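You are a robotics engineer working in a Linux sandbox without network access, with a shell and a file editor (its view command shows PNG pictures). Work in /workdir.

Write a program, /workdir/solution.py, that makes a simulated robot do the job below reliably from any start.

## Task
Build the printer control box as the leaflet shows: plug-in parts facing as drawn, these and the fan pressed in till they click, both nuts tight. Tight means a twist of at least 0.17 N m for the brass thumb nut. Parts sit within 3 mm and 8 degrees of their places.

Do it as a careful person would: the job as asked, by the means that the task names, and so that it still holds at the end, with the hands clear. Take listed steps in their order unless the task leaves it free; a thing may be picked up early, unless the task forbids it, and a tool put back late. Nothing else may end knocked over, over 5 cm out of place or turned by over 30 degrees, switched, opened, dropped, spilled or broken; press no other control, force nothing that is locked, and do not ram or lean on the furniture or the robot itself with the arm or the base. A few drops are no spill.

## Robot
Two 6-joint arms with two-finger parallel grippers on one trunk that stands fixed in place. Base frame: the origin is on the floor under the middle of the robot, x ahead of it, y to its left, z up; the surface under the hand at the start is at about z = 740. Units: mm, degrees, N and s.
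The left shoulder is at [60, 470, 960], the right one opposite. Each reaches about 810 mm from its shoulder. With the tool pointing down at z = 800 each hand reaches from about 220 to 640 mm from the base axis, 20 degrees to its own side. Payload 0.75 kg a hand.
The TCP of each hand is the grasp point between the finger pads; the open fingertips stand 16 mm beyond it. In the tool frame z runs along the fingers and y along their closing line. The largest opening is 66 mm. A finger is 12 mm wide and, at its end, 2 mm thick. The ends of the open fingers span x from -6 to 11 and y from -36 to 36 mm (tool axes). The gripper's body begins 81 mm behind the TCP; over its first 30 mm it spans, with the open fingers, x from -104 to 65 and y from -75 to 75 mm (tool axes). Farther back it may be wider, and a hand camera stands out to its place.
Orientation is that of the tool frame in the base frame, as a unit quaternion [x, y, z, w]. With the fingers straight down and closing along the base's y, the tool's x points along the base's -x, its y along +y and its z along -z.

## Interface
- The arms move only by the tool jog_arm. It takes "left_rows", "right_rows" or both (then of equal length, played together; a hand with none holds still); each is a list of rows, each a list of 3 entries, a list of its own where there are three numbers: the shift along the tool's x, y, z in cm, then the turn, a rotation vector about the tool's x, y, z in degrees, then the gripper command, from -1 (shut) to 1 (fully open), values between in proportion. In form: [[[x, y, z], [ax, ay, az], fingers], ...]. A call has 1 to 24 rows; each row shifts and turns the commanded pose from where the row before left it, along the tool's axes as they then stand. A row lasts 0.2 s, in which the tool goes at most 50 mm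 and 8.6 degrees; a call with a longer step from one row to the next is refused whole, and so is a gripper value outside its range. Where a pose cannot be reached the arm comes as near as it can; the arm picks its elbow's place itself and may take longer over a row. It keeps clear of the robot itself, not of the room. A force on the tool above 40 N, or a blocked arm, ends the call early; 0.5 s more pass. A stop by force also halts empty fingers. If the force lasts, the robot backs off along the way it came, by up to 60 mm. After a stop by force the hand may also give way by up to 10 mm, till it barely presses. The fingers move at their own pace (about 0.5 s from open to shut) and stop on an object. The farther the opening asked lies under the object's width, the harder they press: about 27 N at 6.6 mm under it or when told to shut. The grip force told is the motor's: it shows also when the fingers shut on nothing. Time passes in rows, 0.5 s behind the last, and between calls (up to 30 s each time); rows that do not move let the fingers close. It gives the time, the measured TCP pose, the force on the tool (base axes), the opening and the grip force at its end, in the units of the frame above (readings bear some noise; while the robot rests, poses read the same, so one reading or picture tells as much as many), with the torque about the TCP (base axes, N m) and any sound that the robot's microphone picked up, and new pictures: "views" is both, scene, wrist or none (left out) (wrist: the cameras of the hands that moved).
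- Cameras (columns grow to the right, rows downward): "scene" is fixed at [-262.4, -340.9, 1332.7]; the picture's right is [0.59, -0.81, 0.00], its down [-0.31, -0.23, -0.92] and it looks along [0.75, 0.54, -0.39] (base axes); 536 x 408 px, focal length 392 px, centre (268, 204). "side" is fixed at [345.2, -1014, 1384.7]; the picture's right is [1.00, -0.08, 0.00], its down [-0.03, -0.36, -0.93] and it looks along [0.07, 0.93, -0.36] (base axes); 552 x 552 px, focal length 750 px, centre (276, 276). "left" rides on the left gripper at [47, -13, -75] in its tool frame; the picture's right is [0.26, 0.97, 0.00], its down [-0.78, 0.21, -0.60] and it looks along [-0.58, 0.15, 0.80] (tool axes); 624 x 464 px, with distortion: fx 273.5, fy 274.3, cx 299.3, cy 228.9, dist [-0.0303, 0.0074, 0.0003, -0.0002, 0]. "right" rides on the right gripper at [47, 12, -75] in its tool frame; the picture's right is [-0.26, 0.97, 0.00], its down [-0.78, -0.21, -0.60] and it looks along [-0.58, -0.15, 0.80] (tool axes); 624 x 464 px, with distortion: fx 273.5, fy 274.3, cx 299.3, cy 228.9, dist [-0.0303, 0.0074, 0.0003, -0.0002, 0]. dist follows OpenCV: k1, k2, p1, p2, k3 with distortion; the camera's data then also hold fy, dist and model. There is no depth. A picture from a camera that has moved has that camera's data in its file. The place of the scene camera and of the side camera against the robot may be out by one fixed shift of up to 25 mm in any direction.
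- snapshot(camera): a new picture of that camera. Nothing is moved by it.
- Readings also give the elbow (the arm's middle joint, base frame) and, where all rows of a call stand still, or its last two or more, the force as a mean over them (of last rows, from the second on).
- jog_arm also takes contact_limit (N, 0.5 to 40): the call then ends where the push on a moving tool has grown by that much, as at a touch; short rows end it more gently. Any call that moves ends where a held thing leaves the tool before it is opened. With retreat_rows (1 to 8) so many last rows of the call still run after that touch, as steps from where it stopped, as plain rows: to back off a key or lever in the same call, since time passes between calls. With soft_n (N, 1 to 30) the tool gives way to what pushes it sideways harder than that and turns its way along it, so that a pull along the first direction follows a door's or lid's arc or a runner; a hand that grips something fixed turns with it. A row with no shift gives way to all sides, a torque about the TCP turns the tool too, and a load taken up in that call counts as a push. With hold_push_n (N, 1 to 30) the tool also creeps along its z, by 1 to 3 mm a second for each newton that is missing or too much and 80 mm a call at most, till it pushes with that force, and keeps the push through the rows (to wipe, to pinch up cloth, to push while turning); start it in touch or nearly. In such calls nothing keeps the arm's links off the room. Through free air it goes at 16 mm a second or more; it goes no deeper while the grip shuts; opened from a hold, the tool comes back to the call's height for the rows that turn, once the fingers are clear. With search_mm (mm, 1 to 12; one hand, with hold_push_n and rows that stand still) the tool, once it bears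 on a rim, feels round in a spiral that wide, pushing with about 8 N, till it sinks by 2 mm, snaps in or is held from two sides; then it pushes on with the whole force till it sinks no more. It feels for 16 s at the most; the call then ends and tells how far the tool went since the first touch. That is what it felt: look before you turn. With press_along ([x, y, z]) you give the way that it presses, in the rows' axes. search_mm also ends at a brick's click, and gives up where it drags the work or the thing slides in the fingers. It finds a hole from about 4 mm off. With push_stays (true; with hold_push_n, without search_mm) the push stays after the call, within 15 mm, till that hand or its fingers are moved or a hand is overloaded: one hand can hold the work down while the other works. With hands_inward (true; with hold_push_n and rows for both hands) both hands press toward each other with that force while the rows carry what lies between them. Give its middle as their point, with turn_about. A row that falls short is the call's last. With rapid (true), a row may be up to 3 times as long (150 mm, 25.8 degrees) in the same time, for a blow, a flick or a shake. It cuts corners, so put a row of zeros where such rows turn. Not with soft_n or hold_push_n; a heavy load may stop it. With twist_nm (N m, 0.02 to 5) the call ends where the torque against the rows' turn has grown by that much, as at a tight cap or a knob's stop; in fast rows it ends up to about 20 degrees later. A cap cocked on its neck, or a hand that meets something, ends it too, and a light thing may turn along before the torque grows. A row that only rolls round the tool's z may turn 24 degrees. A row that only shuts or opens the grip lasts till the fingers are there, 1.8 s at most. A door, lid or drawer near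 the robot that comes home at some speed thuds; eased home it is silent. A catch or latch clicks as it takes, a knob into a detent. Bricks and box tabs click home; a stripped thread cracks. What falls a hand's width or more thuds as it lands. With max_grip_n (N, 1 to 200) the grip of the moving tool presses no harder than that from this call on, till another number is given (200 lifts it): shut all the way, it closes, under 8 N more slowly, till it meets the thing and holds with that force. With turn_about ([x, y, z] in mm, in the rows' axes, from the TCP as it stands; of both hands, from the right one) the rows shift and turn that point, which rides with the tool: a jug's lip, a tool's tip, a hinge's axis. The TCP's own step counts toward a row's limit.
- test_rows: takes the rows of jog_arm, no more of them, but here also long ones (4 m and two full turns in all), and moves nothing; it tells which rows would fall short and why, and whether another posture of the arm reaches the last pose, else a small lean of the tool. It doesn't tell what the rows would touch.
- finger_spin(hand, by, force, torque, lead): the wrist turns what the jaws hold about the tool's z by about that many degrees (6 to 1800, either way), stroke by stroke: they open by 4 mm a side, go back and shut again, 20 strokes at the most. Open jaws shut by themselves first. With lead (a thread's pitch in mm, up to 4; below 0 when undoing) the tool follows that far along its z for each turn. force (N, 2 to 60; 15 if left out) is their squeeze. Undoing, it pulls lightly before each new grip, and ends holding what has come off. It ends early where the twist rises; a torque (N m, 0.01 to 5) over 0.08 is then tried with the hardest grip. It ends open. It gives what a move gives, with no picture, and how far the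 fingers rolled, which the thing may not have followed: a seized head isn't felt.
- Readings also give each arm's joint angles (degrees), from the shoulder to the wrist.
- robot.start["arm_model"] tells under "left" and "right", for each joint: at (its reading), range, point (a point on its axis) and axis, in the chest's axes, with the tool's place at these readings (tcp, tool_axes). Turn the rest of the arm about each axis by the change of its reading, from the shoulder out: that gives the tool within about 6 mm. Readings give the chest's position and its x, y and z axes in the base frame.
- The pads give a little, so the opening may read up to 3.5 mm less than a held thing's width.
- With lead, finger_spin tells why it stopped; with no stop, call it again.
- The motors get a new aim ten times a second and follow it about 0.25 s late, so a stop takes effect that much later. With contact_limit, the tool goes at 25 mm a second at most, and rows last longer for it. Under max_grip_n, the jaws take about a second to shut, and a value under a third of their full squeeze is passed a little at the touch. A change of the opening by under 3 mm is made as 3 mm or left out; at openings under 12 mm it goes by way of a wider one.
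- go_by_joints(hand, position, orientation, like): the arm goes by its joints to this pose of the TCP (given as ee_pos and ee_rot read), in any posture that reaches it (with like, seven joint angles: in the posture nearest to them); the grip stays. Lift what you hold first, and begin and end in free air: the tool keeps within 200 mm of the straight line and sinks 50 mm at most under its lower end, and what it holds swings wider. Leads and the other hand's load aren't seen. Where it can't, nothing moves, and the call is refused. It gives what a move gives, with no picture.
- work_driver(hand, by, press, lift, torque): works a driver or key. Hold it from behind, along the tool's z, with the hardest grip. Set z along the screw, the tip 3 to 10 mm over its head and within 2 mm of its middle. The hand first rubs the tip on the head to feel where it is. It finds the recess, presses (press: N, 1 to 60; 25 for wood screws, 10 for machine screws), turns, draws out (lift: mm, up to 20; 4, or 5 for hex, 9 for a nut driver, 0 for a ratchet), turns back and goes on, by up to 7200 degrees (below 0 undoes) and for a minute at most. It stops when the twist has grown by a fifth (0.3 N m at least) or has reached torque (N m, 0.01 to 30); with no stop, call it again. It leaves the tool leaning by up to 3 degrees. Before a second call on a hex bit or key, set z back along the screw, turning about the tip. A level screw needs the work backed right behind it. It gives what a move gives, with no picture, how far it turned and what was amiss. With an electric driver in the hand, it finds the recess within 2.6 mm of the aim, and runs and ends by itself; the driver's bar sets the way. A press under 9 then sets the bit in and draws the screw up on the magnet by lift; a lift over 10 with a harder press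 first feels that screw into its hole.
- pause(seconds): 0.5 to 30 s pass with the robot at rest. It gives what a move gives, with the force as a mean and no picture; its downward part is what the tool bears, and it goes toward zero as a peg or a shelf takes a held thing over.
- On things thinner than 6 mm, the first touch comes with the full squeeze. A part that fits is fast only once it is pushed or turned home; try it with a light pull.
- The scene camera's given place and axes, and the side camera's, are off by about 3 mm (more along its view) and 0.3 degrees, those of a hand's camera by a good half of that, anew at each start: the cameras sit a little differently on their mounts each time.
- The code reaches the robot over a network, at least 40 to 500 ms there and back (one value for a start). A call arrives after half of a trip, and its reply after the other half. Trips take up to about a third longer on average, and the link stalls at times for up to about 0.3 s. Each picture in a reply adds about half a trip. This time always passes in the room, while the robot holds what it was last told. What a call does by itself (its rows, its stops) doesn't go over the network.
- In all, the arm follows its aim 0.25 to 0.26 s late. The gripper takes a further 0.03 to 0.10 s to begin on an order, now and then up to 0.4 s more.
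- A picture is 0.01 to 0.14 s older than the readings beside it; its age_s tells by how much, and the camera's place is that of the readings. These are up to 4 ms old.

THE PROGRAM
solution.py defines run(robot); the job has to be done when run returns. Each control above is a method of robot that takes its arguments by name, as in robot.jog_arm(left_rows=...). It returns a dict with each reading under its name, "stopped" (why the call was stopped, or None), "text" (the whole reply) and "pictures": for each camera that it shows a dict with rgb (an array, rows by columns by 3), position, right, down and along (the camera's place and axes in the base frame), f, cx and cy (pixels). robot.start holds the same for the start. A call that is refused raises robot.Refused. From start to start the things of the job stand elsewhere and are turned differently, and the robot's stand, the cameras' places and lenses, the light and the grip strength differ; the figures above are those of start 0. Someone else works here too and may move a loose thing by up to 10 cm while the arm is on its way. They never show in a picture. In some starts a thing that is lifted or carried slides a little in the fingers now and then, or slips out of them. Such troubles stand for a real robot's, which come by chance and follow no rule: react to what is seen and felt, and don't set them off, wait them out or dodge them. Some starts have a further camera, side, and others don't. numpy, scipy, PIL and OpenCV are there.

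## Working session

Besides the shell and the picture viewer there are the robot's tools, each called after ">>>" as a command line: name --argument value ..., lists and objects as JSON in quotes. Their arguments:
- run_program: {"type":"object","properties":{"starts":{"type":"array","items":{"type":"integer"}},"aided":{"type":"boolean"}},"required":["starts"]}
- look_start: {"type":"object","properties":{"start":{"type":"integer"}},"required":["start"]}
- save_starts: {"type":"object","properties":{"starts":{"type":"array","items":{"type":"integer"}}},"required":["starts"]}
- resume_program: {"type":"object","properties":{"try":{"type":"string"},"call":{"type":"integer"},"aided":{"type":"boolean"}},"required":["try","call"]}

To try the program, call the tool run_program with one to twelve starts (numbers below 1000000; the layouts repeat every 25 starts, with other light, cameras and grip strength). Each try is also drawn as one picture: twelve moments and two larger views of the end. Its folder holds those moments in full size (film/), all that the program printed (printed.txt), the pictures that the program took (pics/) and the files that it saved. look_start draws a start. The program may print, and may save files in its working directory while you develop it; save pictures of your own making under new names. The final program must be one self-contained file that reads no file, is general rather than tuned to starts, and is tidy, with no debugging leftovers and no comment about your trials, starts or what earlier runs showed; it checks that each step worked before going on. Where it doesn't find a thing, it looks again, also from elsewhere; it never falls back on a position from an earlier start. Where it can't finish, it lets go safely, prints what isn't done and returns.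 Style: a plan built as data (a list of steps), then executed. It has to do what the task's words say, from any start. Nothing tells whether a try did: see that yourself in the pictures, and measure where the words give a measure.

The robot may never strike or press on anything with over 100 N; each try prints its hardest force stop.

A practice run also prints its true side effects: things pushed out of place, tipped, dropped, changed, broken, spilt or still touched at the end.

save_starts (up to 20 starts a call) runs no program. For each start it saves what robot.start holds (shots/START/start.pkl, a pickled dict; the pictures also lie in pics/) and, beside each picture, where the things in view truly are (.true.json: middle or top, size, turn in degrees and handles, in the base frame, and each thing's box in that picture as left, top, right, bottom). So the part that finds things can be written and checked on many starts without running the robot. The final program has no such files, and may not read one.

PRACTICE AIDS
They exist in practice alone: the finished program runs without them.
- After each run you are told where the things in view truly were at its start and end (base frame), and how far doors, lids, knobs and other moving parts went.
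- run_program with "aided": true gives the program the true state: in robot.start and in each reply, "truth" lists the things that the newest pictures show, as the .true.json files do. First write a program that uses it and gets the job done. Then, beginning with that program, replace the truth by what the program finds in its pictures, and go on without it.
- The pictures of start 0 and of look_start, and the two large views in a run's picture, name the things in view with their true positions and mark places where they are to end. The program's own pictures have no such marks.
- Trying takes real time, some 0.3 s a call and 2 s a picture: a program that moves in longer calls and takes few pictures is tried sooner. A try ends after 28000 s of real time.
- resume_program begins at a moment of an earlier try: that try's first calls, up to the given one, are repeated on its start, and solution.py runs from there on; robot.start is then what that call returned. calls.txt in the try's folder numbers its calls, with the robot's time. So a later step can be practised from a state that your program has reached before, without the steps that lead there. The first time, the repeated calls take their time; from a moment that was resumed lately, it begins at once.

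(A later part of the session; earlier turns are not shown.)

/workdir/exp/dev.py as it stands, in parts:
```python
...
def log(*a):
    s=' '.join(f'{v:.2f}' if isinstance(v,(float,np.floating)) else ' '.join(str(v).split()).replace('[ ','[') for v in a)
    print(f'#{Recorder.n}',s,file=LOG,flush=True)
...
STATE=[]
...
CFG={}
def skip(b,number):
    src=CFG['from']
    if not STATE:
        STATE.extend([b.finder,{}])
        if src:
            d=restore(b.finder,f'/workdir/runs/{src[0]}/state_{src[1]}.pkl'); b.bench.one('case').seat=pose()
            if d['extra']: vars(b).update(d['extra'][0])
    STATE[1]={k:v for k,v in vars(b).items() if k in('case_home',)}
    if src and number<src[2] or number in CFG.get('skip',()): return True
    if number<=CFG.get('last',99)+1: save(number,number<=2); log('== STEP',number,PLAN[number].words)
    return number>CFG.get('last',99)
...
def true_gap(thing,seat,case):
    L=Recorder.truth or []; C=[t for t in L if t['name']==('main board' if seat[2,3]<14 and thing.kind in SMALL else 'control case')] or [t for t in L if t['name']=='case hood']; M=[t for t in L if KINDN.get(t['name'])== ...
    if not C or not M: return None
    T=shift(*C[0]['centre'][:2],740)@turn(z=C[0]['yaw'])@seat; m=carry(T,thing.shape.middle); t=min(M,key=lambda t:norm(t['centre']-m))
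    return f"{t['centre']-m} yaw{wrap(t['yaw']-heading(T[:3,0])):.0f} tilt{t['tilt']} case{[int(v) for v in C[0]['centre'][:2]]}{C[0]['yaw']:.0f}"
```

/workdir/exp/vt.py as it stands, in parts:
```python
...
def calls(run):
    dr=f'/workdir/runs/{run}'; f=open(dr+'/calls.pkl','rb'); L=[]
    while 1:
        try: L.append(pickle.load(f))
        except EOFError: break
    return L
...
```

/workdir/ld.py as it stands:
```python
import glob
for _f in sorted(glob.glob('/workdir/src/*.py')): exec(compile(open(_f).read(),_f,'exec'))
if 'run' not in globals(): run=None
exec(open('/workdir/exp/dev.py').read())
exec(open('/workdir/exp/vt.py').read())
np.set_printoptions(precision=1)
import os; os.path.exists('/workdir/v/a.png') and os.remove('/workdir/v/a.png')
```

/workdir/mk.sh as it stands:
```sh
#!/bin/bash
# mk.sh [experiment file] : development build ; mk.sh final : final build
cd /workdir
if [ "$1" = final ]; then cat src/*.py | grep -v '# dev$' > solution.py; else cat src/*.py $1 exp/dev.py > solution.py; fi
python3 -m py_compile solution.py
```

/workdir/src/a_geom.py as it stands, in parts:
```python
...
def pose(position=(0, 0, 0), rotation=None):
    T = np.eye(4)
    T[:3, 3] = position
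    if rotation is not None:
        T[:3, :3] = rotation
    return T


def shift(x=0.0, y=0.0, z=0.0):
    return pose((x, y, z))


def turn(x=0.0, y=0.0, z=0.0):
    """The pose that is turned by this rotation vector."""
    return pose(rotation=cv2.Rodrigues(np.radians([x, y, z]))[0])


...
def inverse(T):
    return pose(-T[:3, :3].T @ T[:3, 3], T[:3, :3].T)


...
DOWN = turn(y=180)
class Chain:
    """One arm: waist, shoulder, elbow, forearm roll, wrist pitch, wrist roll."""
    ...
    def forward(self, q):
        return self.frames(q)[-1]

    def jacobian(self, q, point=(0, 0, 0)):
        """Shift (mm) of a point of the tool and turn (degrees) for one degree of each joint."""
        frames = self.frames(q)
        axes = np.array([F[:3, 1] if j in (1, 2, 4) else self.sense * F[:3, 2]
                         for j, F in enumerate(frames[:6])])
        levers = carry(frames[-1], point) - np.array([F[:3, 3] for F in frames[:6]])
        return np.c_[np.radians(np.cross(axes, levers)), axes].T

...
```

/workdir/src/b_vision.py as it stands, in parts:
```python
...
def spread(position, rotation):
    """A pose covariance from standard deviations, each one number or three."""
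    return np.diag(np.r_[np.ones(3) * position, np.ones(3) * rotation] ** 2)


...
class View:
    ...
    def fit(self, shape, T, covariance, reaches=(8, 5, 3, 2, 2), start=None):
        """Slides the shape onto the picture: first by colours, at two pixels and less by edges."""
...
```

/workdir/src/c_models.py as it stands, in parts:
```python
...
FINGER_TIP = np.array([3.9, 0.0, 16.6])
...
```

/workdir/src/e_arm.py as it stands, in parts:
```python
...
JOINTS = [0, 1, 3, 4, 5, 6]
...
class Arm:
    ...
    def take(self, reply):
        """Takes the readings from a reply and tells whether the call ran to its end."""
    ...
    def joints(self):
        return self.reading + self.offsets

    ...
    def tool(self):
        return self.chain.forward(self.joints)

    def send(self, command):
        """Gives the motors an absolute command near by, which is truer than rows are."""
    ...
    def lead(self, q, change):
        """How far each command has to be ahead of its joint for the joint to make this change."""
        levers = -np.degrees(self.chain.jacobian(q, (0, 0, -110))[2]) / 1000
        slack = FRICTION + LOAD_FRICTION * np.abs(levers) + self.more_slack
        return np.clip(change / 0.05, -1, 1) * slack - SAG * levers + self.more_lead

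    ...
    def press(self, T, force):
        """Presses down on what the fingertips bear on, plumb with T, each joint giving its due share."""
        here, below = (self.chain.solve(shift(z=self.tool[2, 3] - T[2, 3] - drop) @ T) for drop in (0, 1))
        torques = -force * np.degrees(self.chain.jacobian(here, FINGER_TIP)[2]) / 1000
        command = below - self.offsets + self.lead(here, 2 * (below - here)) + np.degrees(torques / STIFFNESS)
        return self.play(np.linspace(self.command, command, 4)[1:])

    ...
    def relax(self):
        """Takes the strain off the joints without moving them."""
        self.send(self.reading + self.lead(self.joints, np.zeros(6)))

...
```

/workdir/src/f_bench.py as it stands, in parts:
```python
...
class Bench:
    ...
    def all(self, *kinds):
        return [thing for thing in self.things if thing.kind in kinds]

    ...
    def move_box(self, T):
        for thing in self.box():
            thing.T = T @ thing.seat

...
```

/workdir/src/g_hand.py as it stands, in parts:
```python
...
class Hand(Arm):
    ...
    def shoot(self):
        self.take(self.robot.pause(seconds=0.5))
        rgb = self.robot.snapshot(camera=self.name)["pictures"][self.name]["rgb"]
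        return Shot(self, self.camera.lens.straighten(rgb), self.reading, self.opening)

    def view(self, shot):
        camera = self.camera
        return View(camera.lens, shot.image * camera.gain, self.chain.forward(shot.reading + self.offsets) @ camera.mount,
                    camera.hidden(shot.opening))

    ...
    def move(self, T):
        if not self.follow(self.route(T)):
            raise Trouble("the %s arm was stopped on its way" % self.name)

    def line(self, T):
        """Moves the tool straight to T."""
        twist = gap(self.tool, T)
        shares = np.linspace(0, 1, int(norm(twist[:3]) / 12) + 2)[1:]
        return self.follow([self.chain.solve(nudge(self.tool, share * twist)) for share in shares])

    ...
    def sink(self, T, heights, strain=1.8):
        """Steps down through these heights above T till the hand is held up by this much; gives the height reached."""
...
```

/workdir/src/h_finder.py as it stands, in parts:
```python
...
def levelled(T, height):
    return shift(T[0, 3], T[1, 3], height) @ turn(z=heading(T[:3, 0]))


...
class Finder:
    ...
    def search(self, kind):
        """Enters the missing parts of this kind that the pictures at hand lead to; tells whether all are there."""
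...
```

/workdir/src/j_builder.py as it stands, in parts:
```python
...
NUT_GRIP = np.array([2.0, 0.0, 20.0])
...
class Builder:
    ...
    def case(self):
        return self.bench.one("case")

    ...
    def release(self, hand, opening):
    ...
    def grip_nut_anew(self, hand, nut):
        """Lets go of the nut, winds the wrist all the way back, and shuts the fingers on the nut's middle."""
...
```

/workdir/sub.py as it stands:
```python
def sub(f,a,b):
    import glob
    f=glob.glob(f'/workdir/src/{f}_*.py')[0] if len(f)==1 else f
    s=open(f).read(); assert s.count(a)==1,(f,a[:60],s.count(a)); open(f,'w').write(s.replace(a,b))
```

```bash
cd /workdir && grep "stroke\|twist\|!! \[\|entered\|TROU\|STEP\|pressed\|confirm\|Error" runs/017_start5/log.txt | cut -c1-150
```

```text
#1 == STEP 14 screw a nut on
#68 entered [0. 0.] 4.55 left [-0.5 0.1 6.5 0.1 0. 0. ] true [0.4 0. 6. ] yaw-120 tilt0 case[396, 64]-89
#73 stroke 219.30 [0.2 0.6 18.9] 22.30 [2.8, -3.2, 16.3] true [0.4 0. 5. ] yaw21 tilt0 case[396, 64]-89
#85 stroke 538.90 [0.8 0.9 17.9] 22.80 [-3.6, 3.1, 11.1] true [0.4 -1. 4. ] yaw59 tilt0 case[396, 65]-89
#97 stroke 858.30 [0. 0.8 17.2] 22.60 [3.3, -3.9, 13.0] true [0.4 0. 4. ] yaw103 tilt0 case[396, 65]-89
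#112 stroke 1177.40 [1. 0.6 18.6] 22.30 [-0.3, -1.1, 11.7] true [0.4 0. 3. ] yaw142 tilt0 case[396, 65]-89
#124 stroke 1496.80 [1.4 0.4 18.4] 22.80 [6.0, -5.9, 14.8] true [0.4 0. 2. ] yaw-177 tilt0 case[396, 65]-89
#136 stroke 1815.90 [1.3 0.5 16.6] 22.30 [3.3, -4.1, 10.6] true [-0.6 0. 1. ] yaw-130 tilt0 case[396, 65]-89
#151 stroke 2135.40 [1. 0.7 18.1] 22.80 [2.0, -1.8, 13.8] true [0.4 0. 0. ] yaw-90 tilt0 case[396, 65]-89
#162 !! ['stopped in row 10 (left hand): the torque grew by the amount asked; the commanded pose is now the measured one']
#164 stroke 2185.80 [0.8 -0.5 19.4] 22.30 [-1.4, 0.7, 0.5] true [0.4 0. 0. ] yaw-129 tilt0 case[396, 65]-89
#172 !! ['stopped in row 6 (left hand): the torque grew by the amount asked; the commanded pose is now the measured one']
#174 stroke 2207.80 [1.2 -1.2 17.5] 22.30 [-2.5, 0.6, -0.2] true [0.4 0. 0. ] yaw-133 tilt0 case[396, 65]-89
#190 twist 152.67 -1.59 0.30 22.80 [0.4 0. 0. ] yaw-133 tilt0 case[396, 65]-89
#193 twist 144.37 -0.59 0.12 22.60 [0.4 0. 0. ] yaw-133 tilt0 case[396, 65]-89
#196 twist 136.47 -0.99 0.24 22.30 [-0.6 0. 0. ] yaw-133 tilt0 case[396, 65]-89
#199 twist 128.97 -1.49 0.33 22.40 [-0.6 0. 0. ] yaw-134 tilt0 case[396, 65]-89
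#202 twist 120.47 -0.99 0.33 22.80 [-0.6 0. 0. ] yaw-134 tilt0 case[396, 65]-89
#210 confirm 0.78 0.74 [-0.2 -0.1 1.1 0.3 -0.4 -3.9] true [-0.6 0. 0. ] yaw-134 tilt0 case[396, 65]-89
#210 == STEP 15 screw a nut on
#242 entered [0. 0.] 4.38 left [-0. -0.2 6.5 -0. -0. -0.4] true [0.6 -0. 6. ] yaw-180 tilt0 case[396, 65]-89
#246 stroke 92.80 [-0. 0.1 20. ] 22.30 [5.2, 7.5, 14.0] true [0.6 -0. 6. ] yaw87 tilt0 case[396, 65]-89
#258 stroke 412.30 [2.2 0.8 18.7] 22.80 [2.7, 4.4, 13.4] true [0.6 -0. 5. ] yaw127 tilt0 case[396, 65]-89
#270 stroke 731.80 [2.9 0.3 19.7] 22.60 [-1.0, -3.3, 14.1] true [-0.4 -0. 4. ] yaw170 tilt0 case[397, 64]-89
#285 stroke 1051.30 [1.9 0.4 18. ] 22.30 [7.3, 9.5, 15.4] true [-0.4 -0. 3. ] yaw-151 tilt0 case[397, 64]-89
#297 stroke 1370.90 [0.9 0.3 18.6] 22.80 [0.2, -0.1, 11.8] true [-0.4 -0. 2. ] yaw-110 tilt0 case[397, 63]-89
#309 stroke 1690.40 [1.5 0.4 18. ] 22.30 [8.2, 9.9, 14.7] true [-0.4 -0. 1. ] yaw-64 tilt0 case[397, 63]-89
#326 stroke 2009.60 [2.4 0.9 19.6] 22.80 [2.5, 1.9, 12.7] true [1. -0. 0.] yaw-21 tilt0 case[397, 62]-90
#335 !! ['stopped in row 7 (right hand): the torque grew by the amount asked; the commanded pose is now the measured one']
#337 stroke 2188.60 [-1.4 0.1 19.2] 22.30 [-2.3, -2.0, 0.6] true [1. -0. 0.] yaw172 tilt0 case[397, 62]-90
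#345 !! ['stopped in row 3 (right hand): the torque grew by the amount asked; the commanded pose is now the measured one']
#347 stroke 2192.10 [1.9 -0. 19. ] 22.40 [-1.7, -2.6, -0.5] true [1. -0. 0.] yaw169 tilt0 case[397, 62]-90
#357 twist -152.79 1.43 0.36 22.60 [1. -0. 0.] yaw168 tilt0 case[397, 62]-90
#360 twist -144.89 1.33 0.23 22.80 [1. -0. 0.] yaw168 tilt0 case[397, 62]-90
#363 twist -136.09 0.63 0.04 22.40 [1. -0. 0.] yaw168 tilt0 case[397, 62]-90
#366 twist -128.69 1.23 0.25 22.30 [1. -0. 0.] yaw168 tilt0 case[397, 62]-90
#369 twist -120.49 1.13 0.18 22.40 [0. -0. 0.] yaw161 tilt0 case[398, 62]-90
#372 twist -112.59 1.23 0.24 22.40 [0. -0. 0.] yaw154 tilt0 case[398, 62]-90
#375 twist -104.89 1.53 0.31 22.40 [-0.6 -0. 0. ] yaw147 tilt0 case[399, 61]-91
#378 twist -96.59 1.33 0.35 22.40 [0.9 -0.1 0. ] yaw140 tilt0 case[399, 61]-92
#381 twist -88.79 1.53 0.31 22.40 [-0.1 -0.1 0. ] yaw132 tilt0 case[400, 60]-92
#384 twist -80.89 1.63 0.43 22.40 [-0.1 -0.1 0. ] yaw124 tilt0 case[400, 60]-92
#387 twist -73.19 1.93 0.42 22.40 [0.3 -0.1 0. ] yaw120 tilt0 case[401, 60]-93
#390 twist -64.69 1.33 0.34 22.80 [0.3 0.9 0. ] yaw118 tilt0 case[401, 59]-93
#398 confirm 0.84 0.77 [-0.4 -0.4 1.5 0.1 0.2 -1.6] true [0.3 -0.1 0. ] yaw118 tilt0 case[401, 59]-93
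#398 == STEP 16 press the fan into the hood
#433 entered [0. 0.] 4.61 left [-0.3 0.1 3.8 0.2 0.1 -0. ] true [0. 0. 3.] yaw0 tilt0 case[401, 59]-93
#434 pressed 6 [-0. 0.2 1.5 0.2 0.1 -0.1] [8.9, 12.2, 10.2] False
#435 pressed 10 [-0. 0.2 1.5 0.2 0.2 -0. ] [-3.2, -3.2, 11.9] False
#436 pressed 14 [-0. 0.2 1.5 0.2 0.2 -0. ] [10.9, 15.0, 17.1] False
#437 pressed 18 [-0.2 -0. 1.4 0.3 0. 0. ] [10.5, 16.1, 20.5] False
#438 pressed 22 [-0.4 -0.3 1.5 0.3 0.1 0. ] [7.2, 10.9, 20.2] False
#439 pressed 26 [-0.4 -0.3 1.4 0.3 0.1 0. ] [15.2, 21.7, 24.7] False
#440 !! ['stopped in row 2 (right hand): the force on the tool passed its limit at 40 N (the readings are from after the stop); the commanded pose is 
#448 confirm 0.56 0.99 [-0.1 0.5 2.3 0.5 -0.3 -0.2] true [0. 0. 1.] yaw0 tilt0 case[403, 59]-93
#454 pressed 6 [0.4 -0. 3.4 0.3 -0. -0.1] [8.6, 9.9, 13.3] False
#455 pressed 10 [0. -1. 3.3 0.1 0.2 0.1] [-2.6, -4.9, 12.8] False
#456 pressed 14 [-0.1 -1.2 3.3 0. 0.2 0.1] [5.1, 6.9, 16.4] False
#457 pressed 18 [-0.2 -1.3 3.2 -0. 0.1 0.4] [4.3, 6.1, 19.7] False
#458 pressed 22 [-0.3 -1.5 3.1 -0. 0.1 0.4] [8.5, 12.8, 22.9] False
#459 !! ['stopped in row 3 (right hand): the force on the tool passed its limit at 40 N (the readings are from after the stop); the commanded pose is 
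#464 confirm 0.59 0.99 [-0. 0.3 2. 0.5 -0.2 -0.5] true [0. 0. 1.] yaw-1 tilt0 case[403, 59]-93
```

```bash
cd /workdir
python3 - <<'E'
exec(open('/workdir/sub.py').read())
sub('exp/dev.py',"""    STATE[1]={""","""        if CFG.get('exec'): exec(open('/workdir/'+CFG['exec']).read(),{**globals(),'b':b})
    if CFG.get('exec'): return True
    STATE[1]={""")
E
cat > exp/x1.py <<'E'
h=b.hands[1]; h.command=h.reading; h.jaws=0
b.bench.move_box(shift(-5,3)@b.case.T)
nut=min(b.bench.all('nut'),key=lambda t:t.T[1,3]); nut.T=levelled(h.tool@shift(2,0,19),h.tool[2,3]-19)
def tq():
    return (h.command-h.reading)[5], h.reply['right_ft_torque'][2]
for gx,push in ((4,3),(4,3),(2,3),(6,3),(4,8)):
    NUT_GRIP[:]=gx,0,21.5
    b.grip_nut_anew(h,nut); h.press(h.tool,push); log('grip',gx,push,h.reply['right_finger_force'])
    for k in range(6):
        h.take(b.robot.jog_arm(right_rows=[[[0,0,0],[0,0,4],-1]]*2,turn_about=[gx,0,0])); a=h.reply['right_ft_torque'][2]; F=h.reply['right_wrist_force']
        T=h.view(h.shoot()).fit(nut.shape,nut.T,spread(3,(1,1,15))).T
        log('twist',h.joints[5],a,h.reply['right_ft_torque'][2],F[2],h.opening,(inverse(h.tool)@T)[:3,3],true_gap(nut,nut.seat,b.case).split(']',1)[1])
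    nut.T=T
E
echo "{'from':('017_start5',16,16),'exec':'exp/x1.py','cap':500}" > cfg.txt; ./mk.sh
```

```text
(no output)
```

>>> resume_program --try "017_start5" --call 930 --aided true

```text
start 5: the program ran to its end; ended at 1536 s after 149 calls; force stops 0; side effects: cb hood is still touched; cb nut0 is still touched; picture: runs/018_start5/film.png
truly, at the start (base frame, mm): main board middle [598.0, 312.0, 767.0], turned -84.0 degrees; case hood middle [564.0, -195.0, 769.0], turned -90.0 degrees; motor driver middle [413.0, 317.0, 749.0], turned -121.0 degrees; motor driver middle [558.0, 418.0, 756.0], turned -44.0 degrees; motor driver middle [422.0, 177.0, 748.0], turned -89.0 degrees; motor driver middle [430.0, 419.0, 756.0], turned 37.0 degrees; red blade fuse middle [502.0, 411.0, 751.0], turned -62.0 degrees; blue blade fuse middle [449.0, 292.0, 751.0], turned 15.0 degrees; green terminal plug middle [432.0, -94.0, 754.0], turned 147.0 degrees; orange terminal plug middle [475.0, -71.0, 754.0], turned 91.0 degrees; radio module middle [467.0, 213.0, 762.0], turned -90.0 degrees; case fan middle [422.0, -155.0, 756.0], turned -97.0 degrees; brass thumb nut middle [421.0, -237.0, 751.0], turned -81.0 degrees; brass thumb nut middle [462.0, -299.0, 755.0], turned -90.0 degrees; module board middle [528.0, 315.0, 748.0], turned -90.0 degrees; control case middle [558.0, 60.0, 769.0], turned -90.0 degrees
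truly, at the end (base frame, mm): main board middle [399.0, 60.0, 763.0], turned -92.0 degrees; case hood middle [399.0, 60.0, 778.0], turned -92.0 degrees; motor driver middle [413.0, 317.0, 749.0], turned -121.0 degrees; motor driver middle [558.0, 418.0, 756.0], turned -44.0 degrees; motor driver middle [430.0, 419.0, 756.0], turned 37.0 degrees; red blade fuse middle [502.0, 411.0, 751.0], turned -63.0 degrees; orange terminal plug middle [475.0, -71.0, 754.0], turned 92.0 degrees; radio module middle [400.0, 105.0, 769.0], turned -91.0 degrees; case fan middle [422.0, -155.0, 756.0], turned -97.0 degrees; brass thumb nut middle [396.0, -23.0, 796.0], turned 31.0 degrees; brass thumb nut middle [401.0, 143.0, 796.0], turned 134.0 degrees; control case middle [399.0, 60.0, 769.0], turned -92.0 degrees; hood board middle [528.0, -195.0, 747.0], turned -90.0 degrees; module board middle [528.0, 315.0, 748.0], turned -90.0 degrees; control box leaflet middle [822.0, -45.0, 873.0], turned -80.0 degrees
```

```bash
cd /workdir && grep "grip\|twist\|!! \[\|TROU\|Error" runs/018_start5/log.txt | cut -c1-150
```

```text
#14 grip 4 3 33.40
#17 twist -153.29 0.42 0.32 7.70 22.60 [2.8 -0.4 22.9] yaw168 tilt0 case[397, 62]-90
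#20 twist -145.09 0.28 0.27 5.50 22.80 [3.7 -0.2 21.3] yaw167 tilt0 case[397, 62]-90
#23 twist -136.29 0.15 0.11 9.10 22.60 [4. -0.3 21.5] yaw167 tilt0 case[397, 62]-90
#26 twist -128.49 0.23 0.19 11.90 22.30 [2.8 -0.3 22.4] yaw167 tilt0 case[397, 62]-90
#29 twist -121.19 0.38 0.30 5.20 22.60 [6.5 0.1 18.6] yaw166 tilt0 case[397, 62]-90
#32 twist -112.59 0.28 0.17 5.80 22.80 [7.1 0.1 17.9] yaw166 tilt0 case[397, 62]-90
#43 grip 4 3 33.00
#46 twist -153.79 0.40 0.31 7.10 22.40 [1.3 -0.5 24.4] yaw165 tilt0 case[397, 62]-90
#49 twist -145.29 0.33 0.27 5.30 22.80 [4.8 0. 20.4] yaw165 tilt0 case[397, 62]-90
#52 twist -137.09 0.19 0.16 6.10 22.80 [3.7 -0.3 22. ] yaw164 tilt0 case[397, 62]-90
#55 twist -128.79 0.19 0.12 7.20 22.40 [1.6 -0.4 24.4] yaw164 tilt0 case[397, 62]-90
#58 twist -121.39 0.41 0.25 5.60 22.40 [5.9 0.2 18.3] yaw164 tilt0 case[397, 62]-90
#61 twist -113.49 0.38 0.31 6.90 22.80 [6.7 0.3 18.4] yaw163 tilt0 case[397, 62]-90
#73 grip 2 3 33.60
#76 twist -153.49 0.33 0.29 8.10 22.30 [0.3 -0. 22.1] yaw163 tilt0 case[397, 62]-90
#79 twist -145.69 0.44 0.31 6.80 22.40 [-0. 0. 21.1] yaw161 tilt0 case[398, 61]-90
#82 twist -136.79 0.31 0.15 7.00 22.40 [-1.6 -0. 21. ] yaw161 tilt0 case[398, 61]-91
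#85 twist -128.89 0.24 0.20 7.20 21.90 [-3.1 -0.2 20.8] yaw161 tilt0 case[398, 61]-91
#88 twist -121.29 0.34 0.25 7.30 21.90 [-4.5 0.1 20.8] yaw160 tilt0 case[398, 60]-91
#91 twist -112.39 -0.01 0.00 6.10 20.60 [-6.4 -0. 20.8] yaw160 tilt0 case[398, 60]-91
#102 grip 6 3 32.70
#105 twist -152.09 0.21 0.13 7.60 22.30 [3.4 -0.8 26.6] yaw160 tilt0 case[398, 60]-91
#108 twist -144.59 0.38 0.23 12.30 22.30 [5.8 -0.2 23.8] yaw156 tilt0 case[398, 60]-91
#111 twist -136.49 0.44 0.29 12.20 22.30 [7.3 -0.1 22.3] yaw152 tilt0 case[398, 60]-91
#114 twist -128.29 0.31 0.26 13.60 22.60 [8.3 -0.2 23.1] yaw151 tilt0 case[398, 60]-91
#117 twist -119.89 0.16 0.18 7.60 21.90 [9.4 -0.5 24.1] yaw151 tilt0 case[398, 60]-91
#120 twist -112.09 0.31 0.22 9.20 21.90 [12.7 0. 20.9] yaw151 tilt0 case[398, 60]-91
#131 grip 4 8 32.60
#134 twist -152.79 0.16 0.14 12.80 22.80 [1.4 -1.1 24.4] yaw150 tilt0 case[398, 61]-91
#137 twist -144.59 0.20 0.13 18.20 22.60 [2.2 -1. 23.3] yaw146 tilt0 case[398, 61]-91
#140 twist -136.79 0.17 0.11 13.40 22.30 [3.7 -1.3 22.9] yaw144 tilt0 case[398, 61]-91
#143 twist -128.89 0.28 0.10 11.60 22.30 [4.4 -1.3 22.5] yaw138 tilt0 case[398, 61]-91
#146 twist -120.89 0.28 0.15 10.50 22.30 [5.2 -0.4 21.4] yaw131 tilt0 case[399, 60]-92
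#149 twist -112.89 0.29 0.17 11.60 22.30 [5.2 -0.3 21.3] yaw123 tilt0 case[399, 60]-92
```

```bash
cd /workdir && python3 - <<'E'
exec(open('/workdir/ld.py').read())
import re
for run in ('016_start5','017_start5','018_start5'):
    C=calls(run); out=[]
    for l in open(f'runs/{run}/log.txt'):
        if ' twist' in l or (' stroke 21' in l) or (' stroke 22' in l):
            n=int(l.split()[0][1:]); h='left' if any('left' in str(k)+str(v) for k,v in C[n][1].items()) else 'right'
            out.append(f"{n}:{C[n-1][2][h+'_ee_pos'][2]-800:.1f}/{re.search('yaw(-?[0-9]+)',l)[1]}")
    print(run,' '.join(out))
E
```

```text
016_start5 165:6.8/-123 170:5.9/-123 173:5.1/-123 176:4.9/-125 179:4.9/-126 182:4.9/-128 185:4.8/-129 188:4.8/-130 191:4.7/-132 194:4.7/-133 197:4.7/-134 200:4.7/-136 203:4.7/-137 206:4.7/-139 209:4.7/-140 352:12.0/178 357:12.0/178 360:11.9/177 363:11.4/177 366:11.4/175 369:11.4/174 372:11.3/173 375:11.3/172 378:11.1/172 381:11.1/171 384:11.0/170 387:10.9/169 390:10.7/169 393:10.5/168 396:10.5/168 399:10.3/167
017_start5 73:13.5/21 151:8.0/-90 164:8.5/-129 174:6.8/-133 190:7.7/-133 193:6.6/-133 196:6.0/-133 199:5.3/-134 202:5.0/-134 337:10.8/172 347:10.7/169 357:9.5/168 360:8.6/168 363:7.7/168 366:7.0/168 369:6.9/161 372:6.8/154 375:6.8/147 378:6.8/140 381:6.8/132 384:6.9/124 387:7.0/120 390:6.8/118
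018_start5 17:10.8/168 20:10.3/167 23:9.8/167 26:9.2/167 29:9.0/166 32:8.7/166 46:10.9/165 49:10.6/165 52:10.5/164 55:9.8/164 58:9.5/164 61:9.4/163 76:12.1/163 79:12.0/161 82:12.1/161 85:11.9/161 88:12.0/160 91:11.9/160 105:12.3/160 108:12.3/156 111:12.1/152 114:12.2/151 117:12.1/151 120:12.0/151 134:7.3/150 137:6.9/146 140:6.7/144 143:6.9/138 146:6.8/131 149:6.8/123
```

```bash
cd /workdir
python3 - <<'E'
exec(open('/workdir/ld.py').read())
np.set_printoptions(precision=2)
for h,sense,y in (('left',-1,470),('right',1,-470)):
  ch=Chain(np.array([60,y,960.]),sense); X=[];Y=[];L=[];N=[]
  for run in ('015_start5','017_start5'):
    for n,c in enumerate(calls(run)):
        r=c[2]
        if c[0]in('jog_arm','go_by_joints') and h in str(c[1])[:30] and not r['stopped'] and len(c[1].get(h+'_rows',[]))<6:
            q=np.array(r[h+'_joint angles'])[JOINTS]; q=q+np.linalg.pinv(ch.jacobian(q)[:3])@(r[h+'_ee_pos']-ch.forward(q)[:3,3]); J=ch.jacobian(q)
            tau=np.degrees(J[:3]).T@r[h+'_wrist_force']/1000+J[3:].T@r[h+'_ft_torque']
            X.append(c[3][h][0]-q);Y.append(-tau);L.append(-np.degrees(ch.jacobian(q,(0,0,-110))[2])/1000);N.append((run,n))
            if run=='017_start5' and n in(433,434,435,437,439,458): print(n,q,X[-1],Y[-1],-np.degrees(ch.jacobian(q,FINGER_TIP)[2])/1000)
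  X,Y,L=map(np.array,(X,Y,L)); ok=np.abs(X).max(1)<8
  for j in range(5):
    A=np.c_[Y[ok,j],L[ok,j]]; w=np.linalg.lstsq(A,X[ok,j],rcond=None)[0]; print(h,j,'K',round(57.3/w[0]),'sag',round(w[1],2),'res',round((A@w-X[ok,j]).std(),2),ok.sum())
E
```

```text
left 0 K 718 sag 0.0 res 0.11 232
left 1 K 208 sag -2.55 res 0.97 232
left 2 K 498 sag -1.09 res 0.37 232
left 3 K 286 sag -4.03 res 0.15 232
left 4 K 815 sag -0.42 res 0.45 232
434 [ 52.67  54.2   51.88  15.09  58.08 139.9 ] [ 0.07  0.35  0.29 -0.3   0.75  0.19] [ 0.37  8.44  7.53 -0.59  3.32  0.1 ] [-0.    0.63  0.35 -0.05  0.06  0.  ]
435 [ 52.67  54.24  51.79  15.09  58.17 139.9 ] [ 0.07  1.04  0.83 -0.38  0.75  0.11] [-0.42  7.29  3.41 -0.47  0.29  0.01] [-0.    0.63  0.35 -0.05  0.06  0.  ]
437 [ 52.67  54.01  52.31  15.19  57.7  139.7 ] [ 0.08  2.37  1.02 -0.73  1.95  0.31] [-0.   15.99 12.76 -1.25  5.18  0.11] [-0.    0.63  0.35 -0.05  0.06  0.  ]
439 [ 52.65  54.    52.32  15.21  57.82 139.7 ] [ 0.09  3.47  1.72 -1.01  2.56  0.31] [ 0.54 19.5  16.03 -1.46  6.66  0.08] [-0.    0.63  0.35 -0.05  0.06  0.  ]
458 [ 52.13  52.54  53.16  15.7   58.44 138.4 ] [ 0.17  2.95  1.47 -0.81  1.8   0.83] [-0.05 16.96 12.75 -1.21  4.79  0.27] [-0.    0.63  0.35 -0.05  0.06  0.  ]
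right 0 K 1598 sag 0.0 res 0.11 332
right 1 K 210 sag -2.39 res 0.9 332
right 2 K 527 sag -1.08 res 0.41 332
right 3 K 154 sag -2.27 res 0.36 332
right 4 K 360 sag 1.48 res 0.53 332
```

```bash
cd /workdir && cat > exp/x2.py <<'E'
h=b.hands[1]; h.command=h.reading; h.jaws=0
b.release(h,40); h.jaws=0
rng=np.random.default_rng(1)
for lean in (turn(),turn(z=40)@turn(y=-25)@turn(z=-40),turn(z=40)@turn(x=25)@turn(z=-40)):
    T=shift(455,-170,748)@lean@DOWN@pose(-FINGER_TIP); T=shift(45,-70)@T
    h.move(shift(z=15)@T); h.sink(T,np.arange(8,-8,-2)); log('begin')
    for k in range(26):
        F=np.r_[rng.uniform(-2.5,2.5,2),-rng.uniform(8,22)]
        q=h.joints; J=h.chain.jacobian(q,FINGER_TIP)
        h.send(h.reading+h.lead(q,np.zeros(6))+np.degrees(np.degrees(J[:3]).T@F/1000/np.array([60,265,227,90,60,10])))
    log('end'); h.relax(); h.line(shift(z=40)@h.tool)
E
echo "{'from':('017_start5',16,16),'exec':'exp/x2.py','cap':500}" > cfg.txt; ./mk.sh
```

```text
(no output)
```

>>> resume_program --try "017_start5" --call 930 --aided true

```text
start 5: the program ran to its end; ended at 1518 s after 116 calls; force stops 0; side effects: none; picture: runs/019_start5/film.png
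truly, at the start (base frame, mm): main board middle [598.0, 312.0, 767.0], turned -84.0 degrees; case hood middle [564.0, -195.0, 769.0], turned -90.0 degrees; motor driver middle [413.0, 317.0, 749.0], turned -121.0 degrees; motor driver middle [558.0, 418.0, 756.0], turned -44.0 degrees; motor driver middle [422.0, 177.0, 748.0], turned -89.0 degrees; motor driver middle [430.0, 419.0, 756.0], turned 37.0 degrees; red blade fuse middle [502.0, 411.0, 751.0], turned -62.0 degrees; blue blade fuse middle [449.0, 292.0, 751.0], turned 15.0 degrees; green terminal plug middle [432.0, -94.0, 754.0], turned 147.0 degrees; orange terminal plug middle [475.0, -71.0, 754.0], turned 91.0 degrees; radio module middle [467.0, 213.0, 762.0], turned -90.0 degrees; case fan middle [422.0, -155.0, 756.0], turned -97.0 degrees; brass thumb nut middle [421.0, -237.0, 751.0], turned -81.0 degrees; brass thumb nut middle [462.0, -299.0, 755.0], turned -90.0 degrees; module board middle [528.0, 315.0, 748.0], turned -90.0 degrees; control case middle [558.0, 60.0, 769.0], turned -90.0 degrees
truly, at the end (base frame, mm): case hood middle [398.0, 62.0, 778.0], turned -90.0 degrees; motor driver middle [413.0, 317.0, 749.0], turned -121.0 degrees; motor driver middle [558.0, 418.0, 756.0], turned -44.0 degrees; motor driver middle [430.0, 419.0, 756.0], turned 37.0 degrees; red blade fuse middle [502.0, 411.0, 751.0], turned -63.0 degrees; blue blade fuse middle [449.0, 292.0, 751.0], turned 16.0 degrees; orange terminal plug middle [473.0, -72.0, 754.0], turned 91.0 degrees; case fan middle [418.0, -157.0, 756.0], turned -96.0 degrees; brass thumb nut middle [398.0, -21.0, 796.0], turned 79.0 degrees; brass thumb nut middle [397.0, 145.0, 796.0], turned 136.0 degrees; hood board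 middle [526.0, -197.0, 747.0], turned -90.0 degrees; control case middle [397.0, 62.0, 769.0], turned -90.0 degrees; module board middle [528.0, 315.0, 748.0], turned -90.0 degrees; control box leaflet middle [822.0, -45.0, 873.0], turned -80.0 degrees; blue shorts middle [839.0, -472.0, 772.0], its own corners (two of the hem, then the upper outer ends) [[799.0, -520.0, 741.0], [909.0, -501.0, 741.0], [926.0, -523.0, 766.0], [796.0, -563.0, 745.0]], the middle of its top edge [924.0, -480.0, 785.0], 19% lying open
```

```bash
cd /workdir && grep "begin\|end\|!! \[\|TROU\|Error" runs/019_start5/log.txt | cut -c1-150; cat > exp/m14.py <<'E'
exec(open('/workdir/ld.py').read())
np.set_printoptions(precision=2)
C=calls('019_start5'); N=[int(l.split()[0][1:]) for l in open('runs/019_start5/log.txt') if l.split()[1] in('begin','end')]
h='right'; ch=Chain(np.array([60,-470,960.]),1); X=[];Y=[];S=[];G=[]
def Q(r):
    q=np.array(r[h+'_joint angles'])[JOINTS]; return q+np.linalg.pinv(ch.jacobian(q)[:3])@(r[h+'_ee_pos']-ch.forward(q)[:3,3])
for g,(a,b) in enumerate(zip(N[::2],N[1::2])):
    for n in range(a+2,b+1):
        r=C[n][2]; q=Q(r); J=ch.jacobian(q)
        if r['stopped']: continue
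        Y.append(-(np.degrees(J[:3]).T@r[h+'_wrist_force']/1000+J[3:].T@r[h+'_ft_torque'])); X.append(C[n][3][h][0]-q); S.append(np.clip((q-Q(C[n-1][2]))/.05,-1,1)); G.append(np.eye(3)[g])
        if n<a+7: print(X[-1],r[h+'_wrist_force'],r[h+'_ft_torque'],q-Q(C[n-1][2]))
X,Y,S,G=map(np.array,(X,Y,S,G))
for j in range(5):
    A=np.c_[X[:,j],G,S[:,:3]]; w=np.linalg.lstsq(A,Y[:,j],rcond=None)[0]; s=(A@w-Y[:,j]).std()
    print(j,'K',round(57.3*w[0]),'+-',round(57.3*s*np.sqrt(np.linalg.inv(A.T@A)[0,0])),w[1:],round(s,2))
E
python3 exp/m14.py
```

```text
#16 begin
#42 end
#52 begin
#78 end
#88 begin
#114 end
[ 0.98 -0.4   0.16  0.1  -0.08  0.25] [2.3, 4.4, 12.3] [-0.09, 0.3, 0.04] [-0.12 -0.    0.04  0.33 -0.07 -0.3 ]
[-0.75 -0.04  0.43 -0.54 -0.28  0.28] [2.7, 2.6, 13.5] [-0.01, 0.05, 0.08] [-0.01  0.   -0.01 -0.   -0.    0.  ]
[-0.7   0.23  0.52  0.27 -0.27 -0.11] [12.4, 0.1, 12.7] [-0.03, 0.07, -0.05] [ 0.16 -0.06  0.08 -0.41 -0.03  0.1 ]
[ 0.85  0.36  0.74  0.73  0.36 -0.17] [8.0, 0.1, 9.7] [-0.03, 0.1, 0.02] [ 0.04 -0.02  0.04 -0.09 -0.07  0.1 ]
[ 0.84 -0.1   0.39  0.07  0.15  0.03] [8.9, 8.1, 11.0] [-0.07, 0.18, 0.02] [-0.09 -0.03  0.09  0.2  -0.1  -0.1 ]
[ 0.45  0.42  0.74 -0.49  0.65  1.13] [8.3, -1.1, 8.7] [-0.06, -0.21, 0.0] [-0.01  0.06 -0.03  0.6   0.18 -1.1 ]
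[ 0.96 -0.11  0.53 -0.93  0.7   1.06] [6.4, 8.8, 13.1] [0.15, -0.2, -0.06] [-0.1  -0.05  0.1   0.3   0.11  0.  ]
[-1.06  0.88  0.98 -0.48  0.49 -0.47] [9.7, 3.4, 8.4] [0.1, -0.12, -0.09] [-0.12 -0.07 -0.   -0.1   0.39  0.3 ]
[ 0.31  0.18  0.8  -0.43  0.68  0.01] [7.6, 7.4, 8.1] [0.11, -0.07, 0.01] [-0.08 -0.01  0.04  0.41  0.08 -0.4 ]
[-0.72  0.25  0.55 -0.7   0.27  0.38] [8.9, 2.9, 9.6] [0.16, -0.26, -0.18] [-0.09 -0.12  0.11  0.1   0.36 -0.1 ]
[ 0.13  0.02 -0.01 -0.56  0.43  0.2 ] [3.8, 3.6, 20.3] [-0.03, 0.31, 0.16] [ 0.02 -0.2   0.42  0.02 -0.56 -0.1 ]
[-0.63  0.96  0.35 -0.99 -0.81  0.03] [1.9, -1.2, 16.3] [0.05, 0.1, -0.04] [ 0.   -0.04  0.05 -0.   -0.05 -0.1 ]
[ 0.25  0.22  0.29 -0.48 -0.67  0.01] [5.9, 1.9, 18.8] [0.08, 0.14, 0.06] [ 0.01 -0.1   0.19  0.01 -0.2   0.  ]
[-0.15  0.99  0.76 -0.61 -0.51 -0.17] [6.4, -5.7, 16.8] [0.01, 0.15, 0.04] [ 0.13 -0.1   0.07 -0.32 -0.13  0.  ]
[ 1.22  0.6   0.78 -0.12 -0.57 -0.09] [2.9, -1.3, 12.5] [0.02, -0.04, 0.01] [ 0.01  0.   -0.01  0.   -0.01  0.  ]
0 K -17 +- 13 [0.09 0.96 0.43 1.83 0.34 0.27] 1.08
1 K 15 +- 23 [ 7.28  5.39  6.69  0.06 -0.14  1.48] 1.38
2 K -37 +- 39 [ 5.87  5.55  3.75  0.09 -0.01  1.53] 1.48
3 K 1 +- 7 [-0.01 -0.11 -1.04  0.51  0.11 -0.02] 0.35
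4 K -24 +- 14 [ 1.35  2.   -0.42  0.13 -0.02  0.5 ] 0.75
```

```bash
cd /workdir && python3 - <<'E'
exec(open('/workdir/sub.py').read())
sub('exp/m14.py','range(a+2,b+1)','range(a+2,b+1)'); sub('exp/m14.py','C[n][3][h][0]','C[n+1][3][h][0]'); sub('exp/m14.py','if n<a+7','if 0')
E
python3 exp/m14.py
```

```text
0 K 145 +- 5 [-0.04  0.23  0.35  0.05 -0.02  0.1 ] 0.3
1 K 199 +- 11 [6.73 5.24 6.99 0.08 0.15 0.44] 0.58
2 K 316 +- 23 [1.5  1.38 1.16 0.02 0.12 1.14] 0.78
3 K 48 +- 10 [-0.03 -0.08 -0.52  0.19  0.36  0.24] 0.31
4 K 129 +- 8 [ 1.42  0.6   1.29  0.04  0.03 -0.01] 0.37
```

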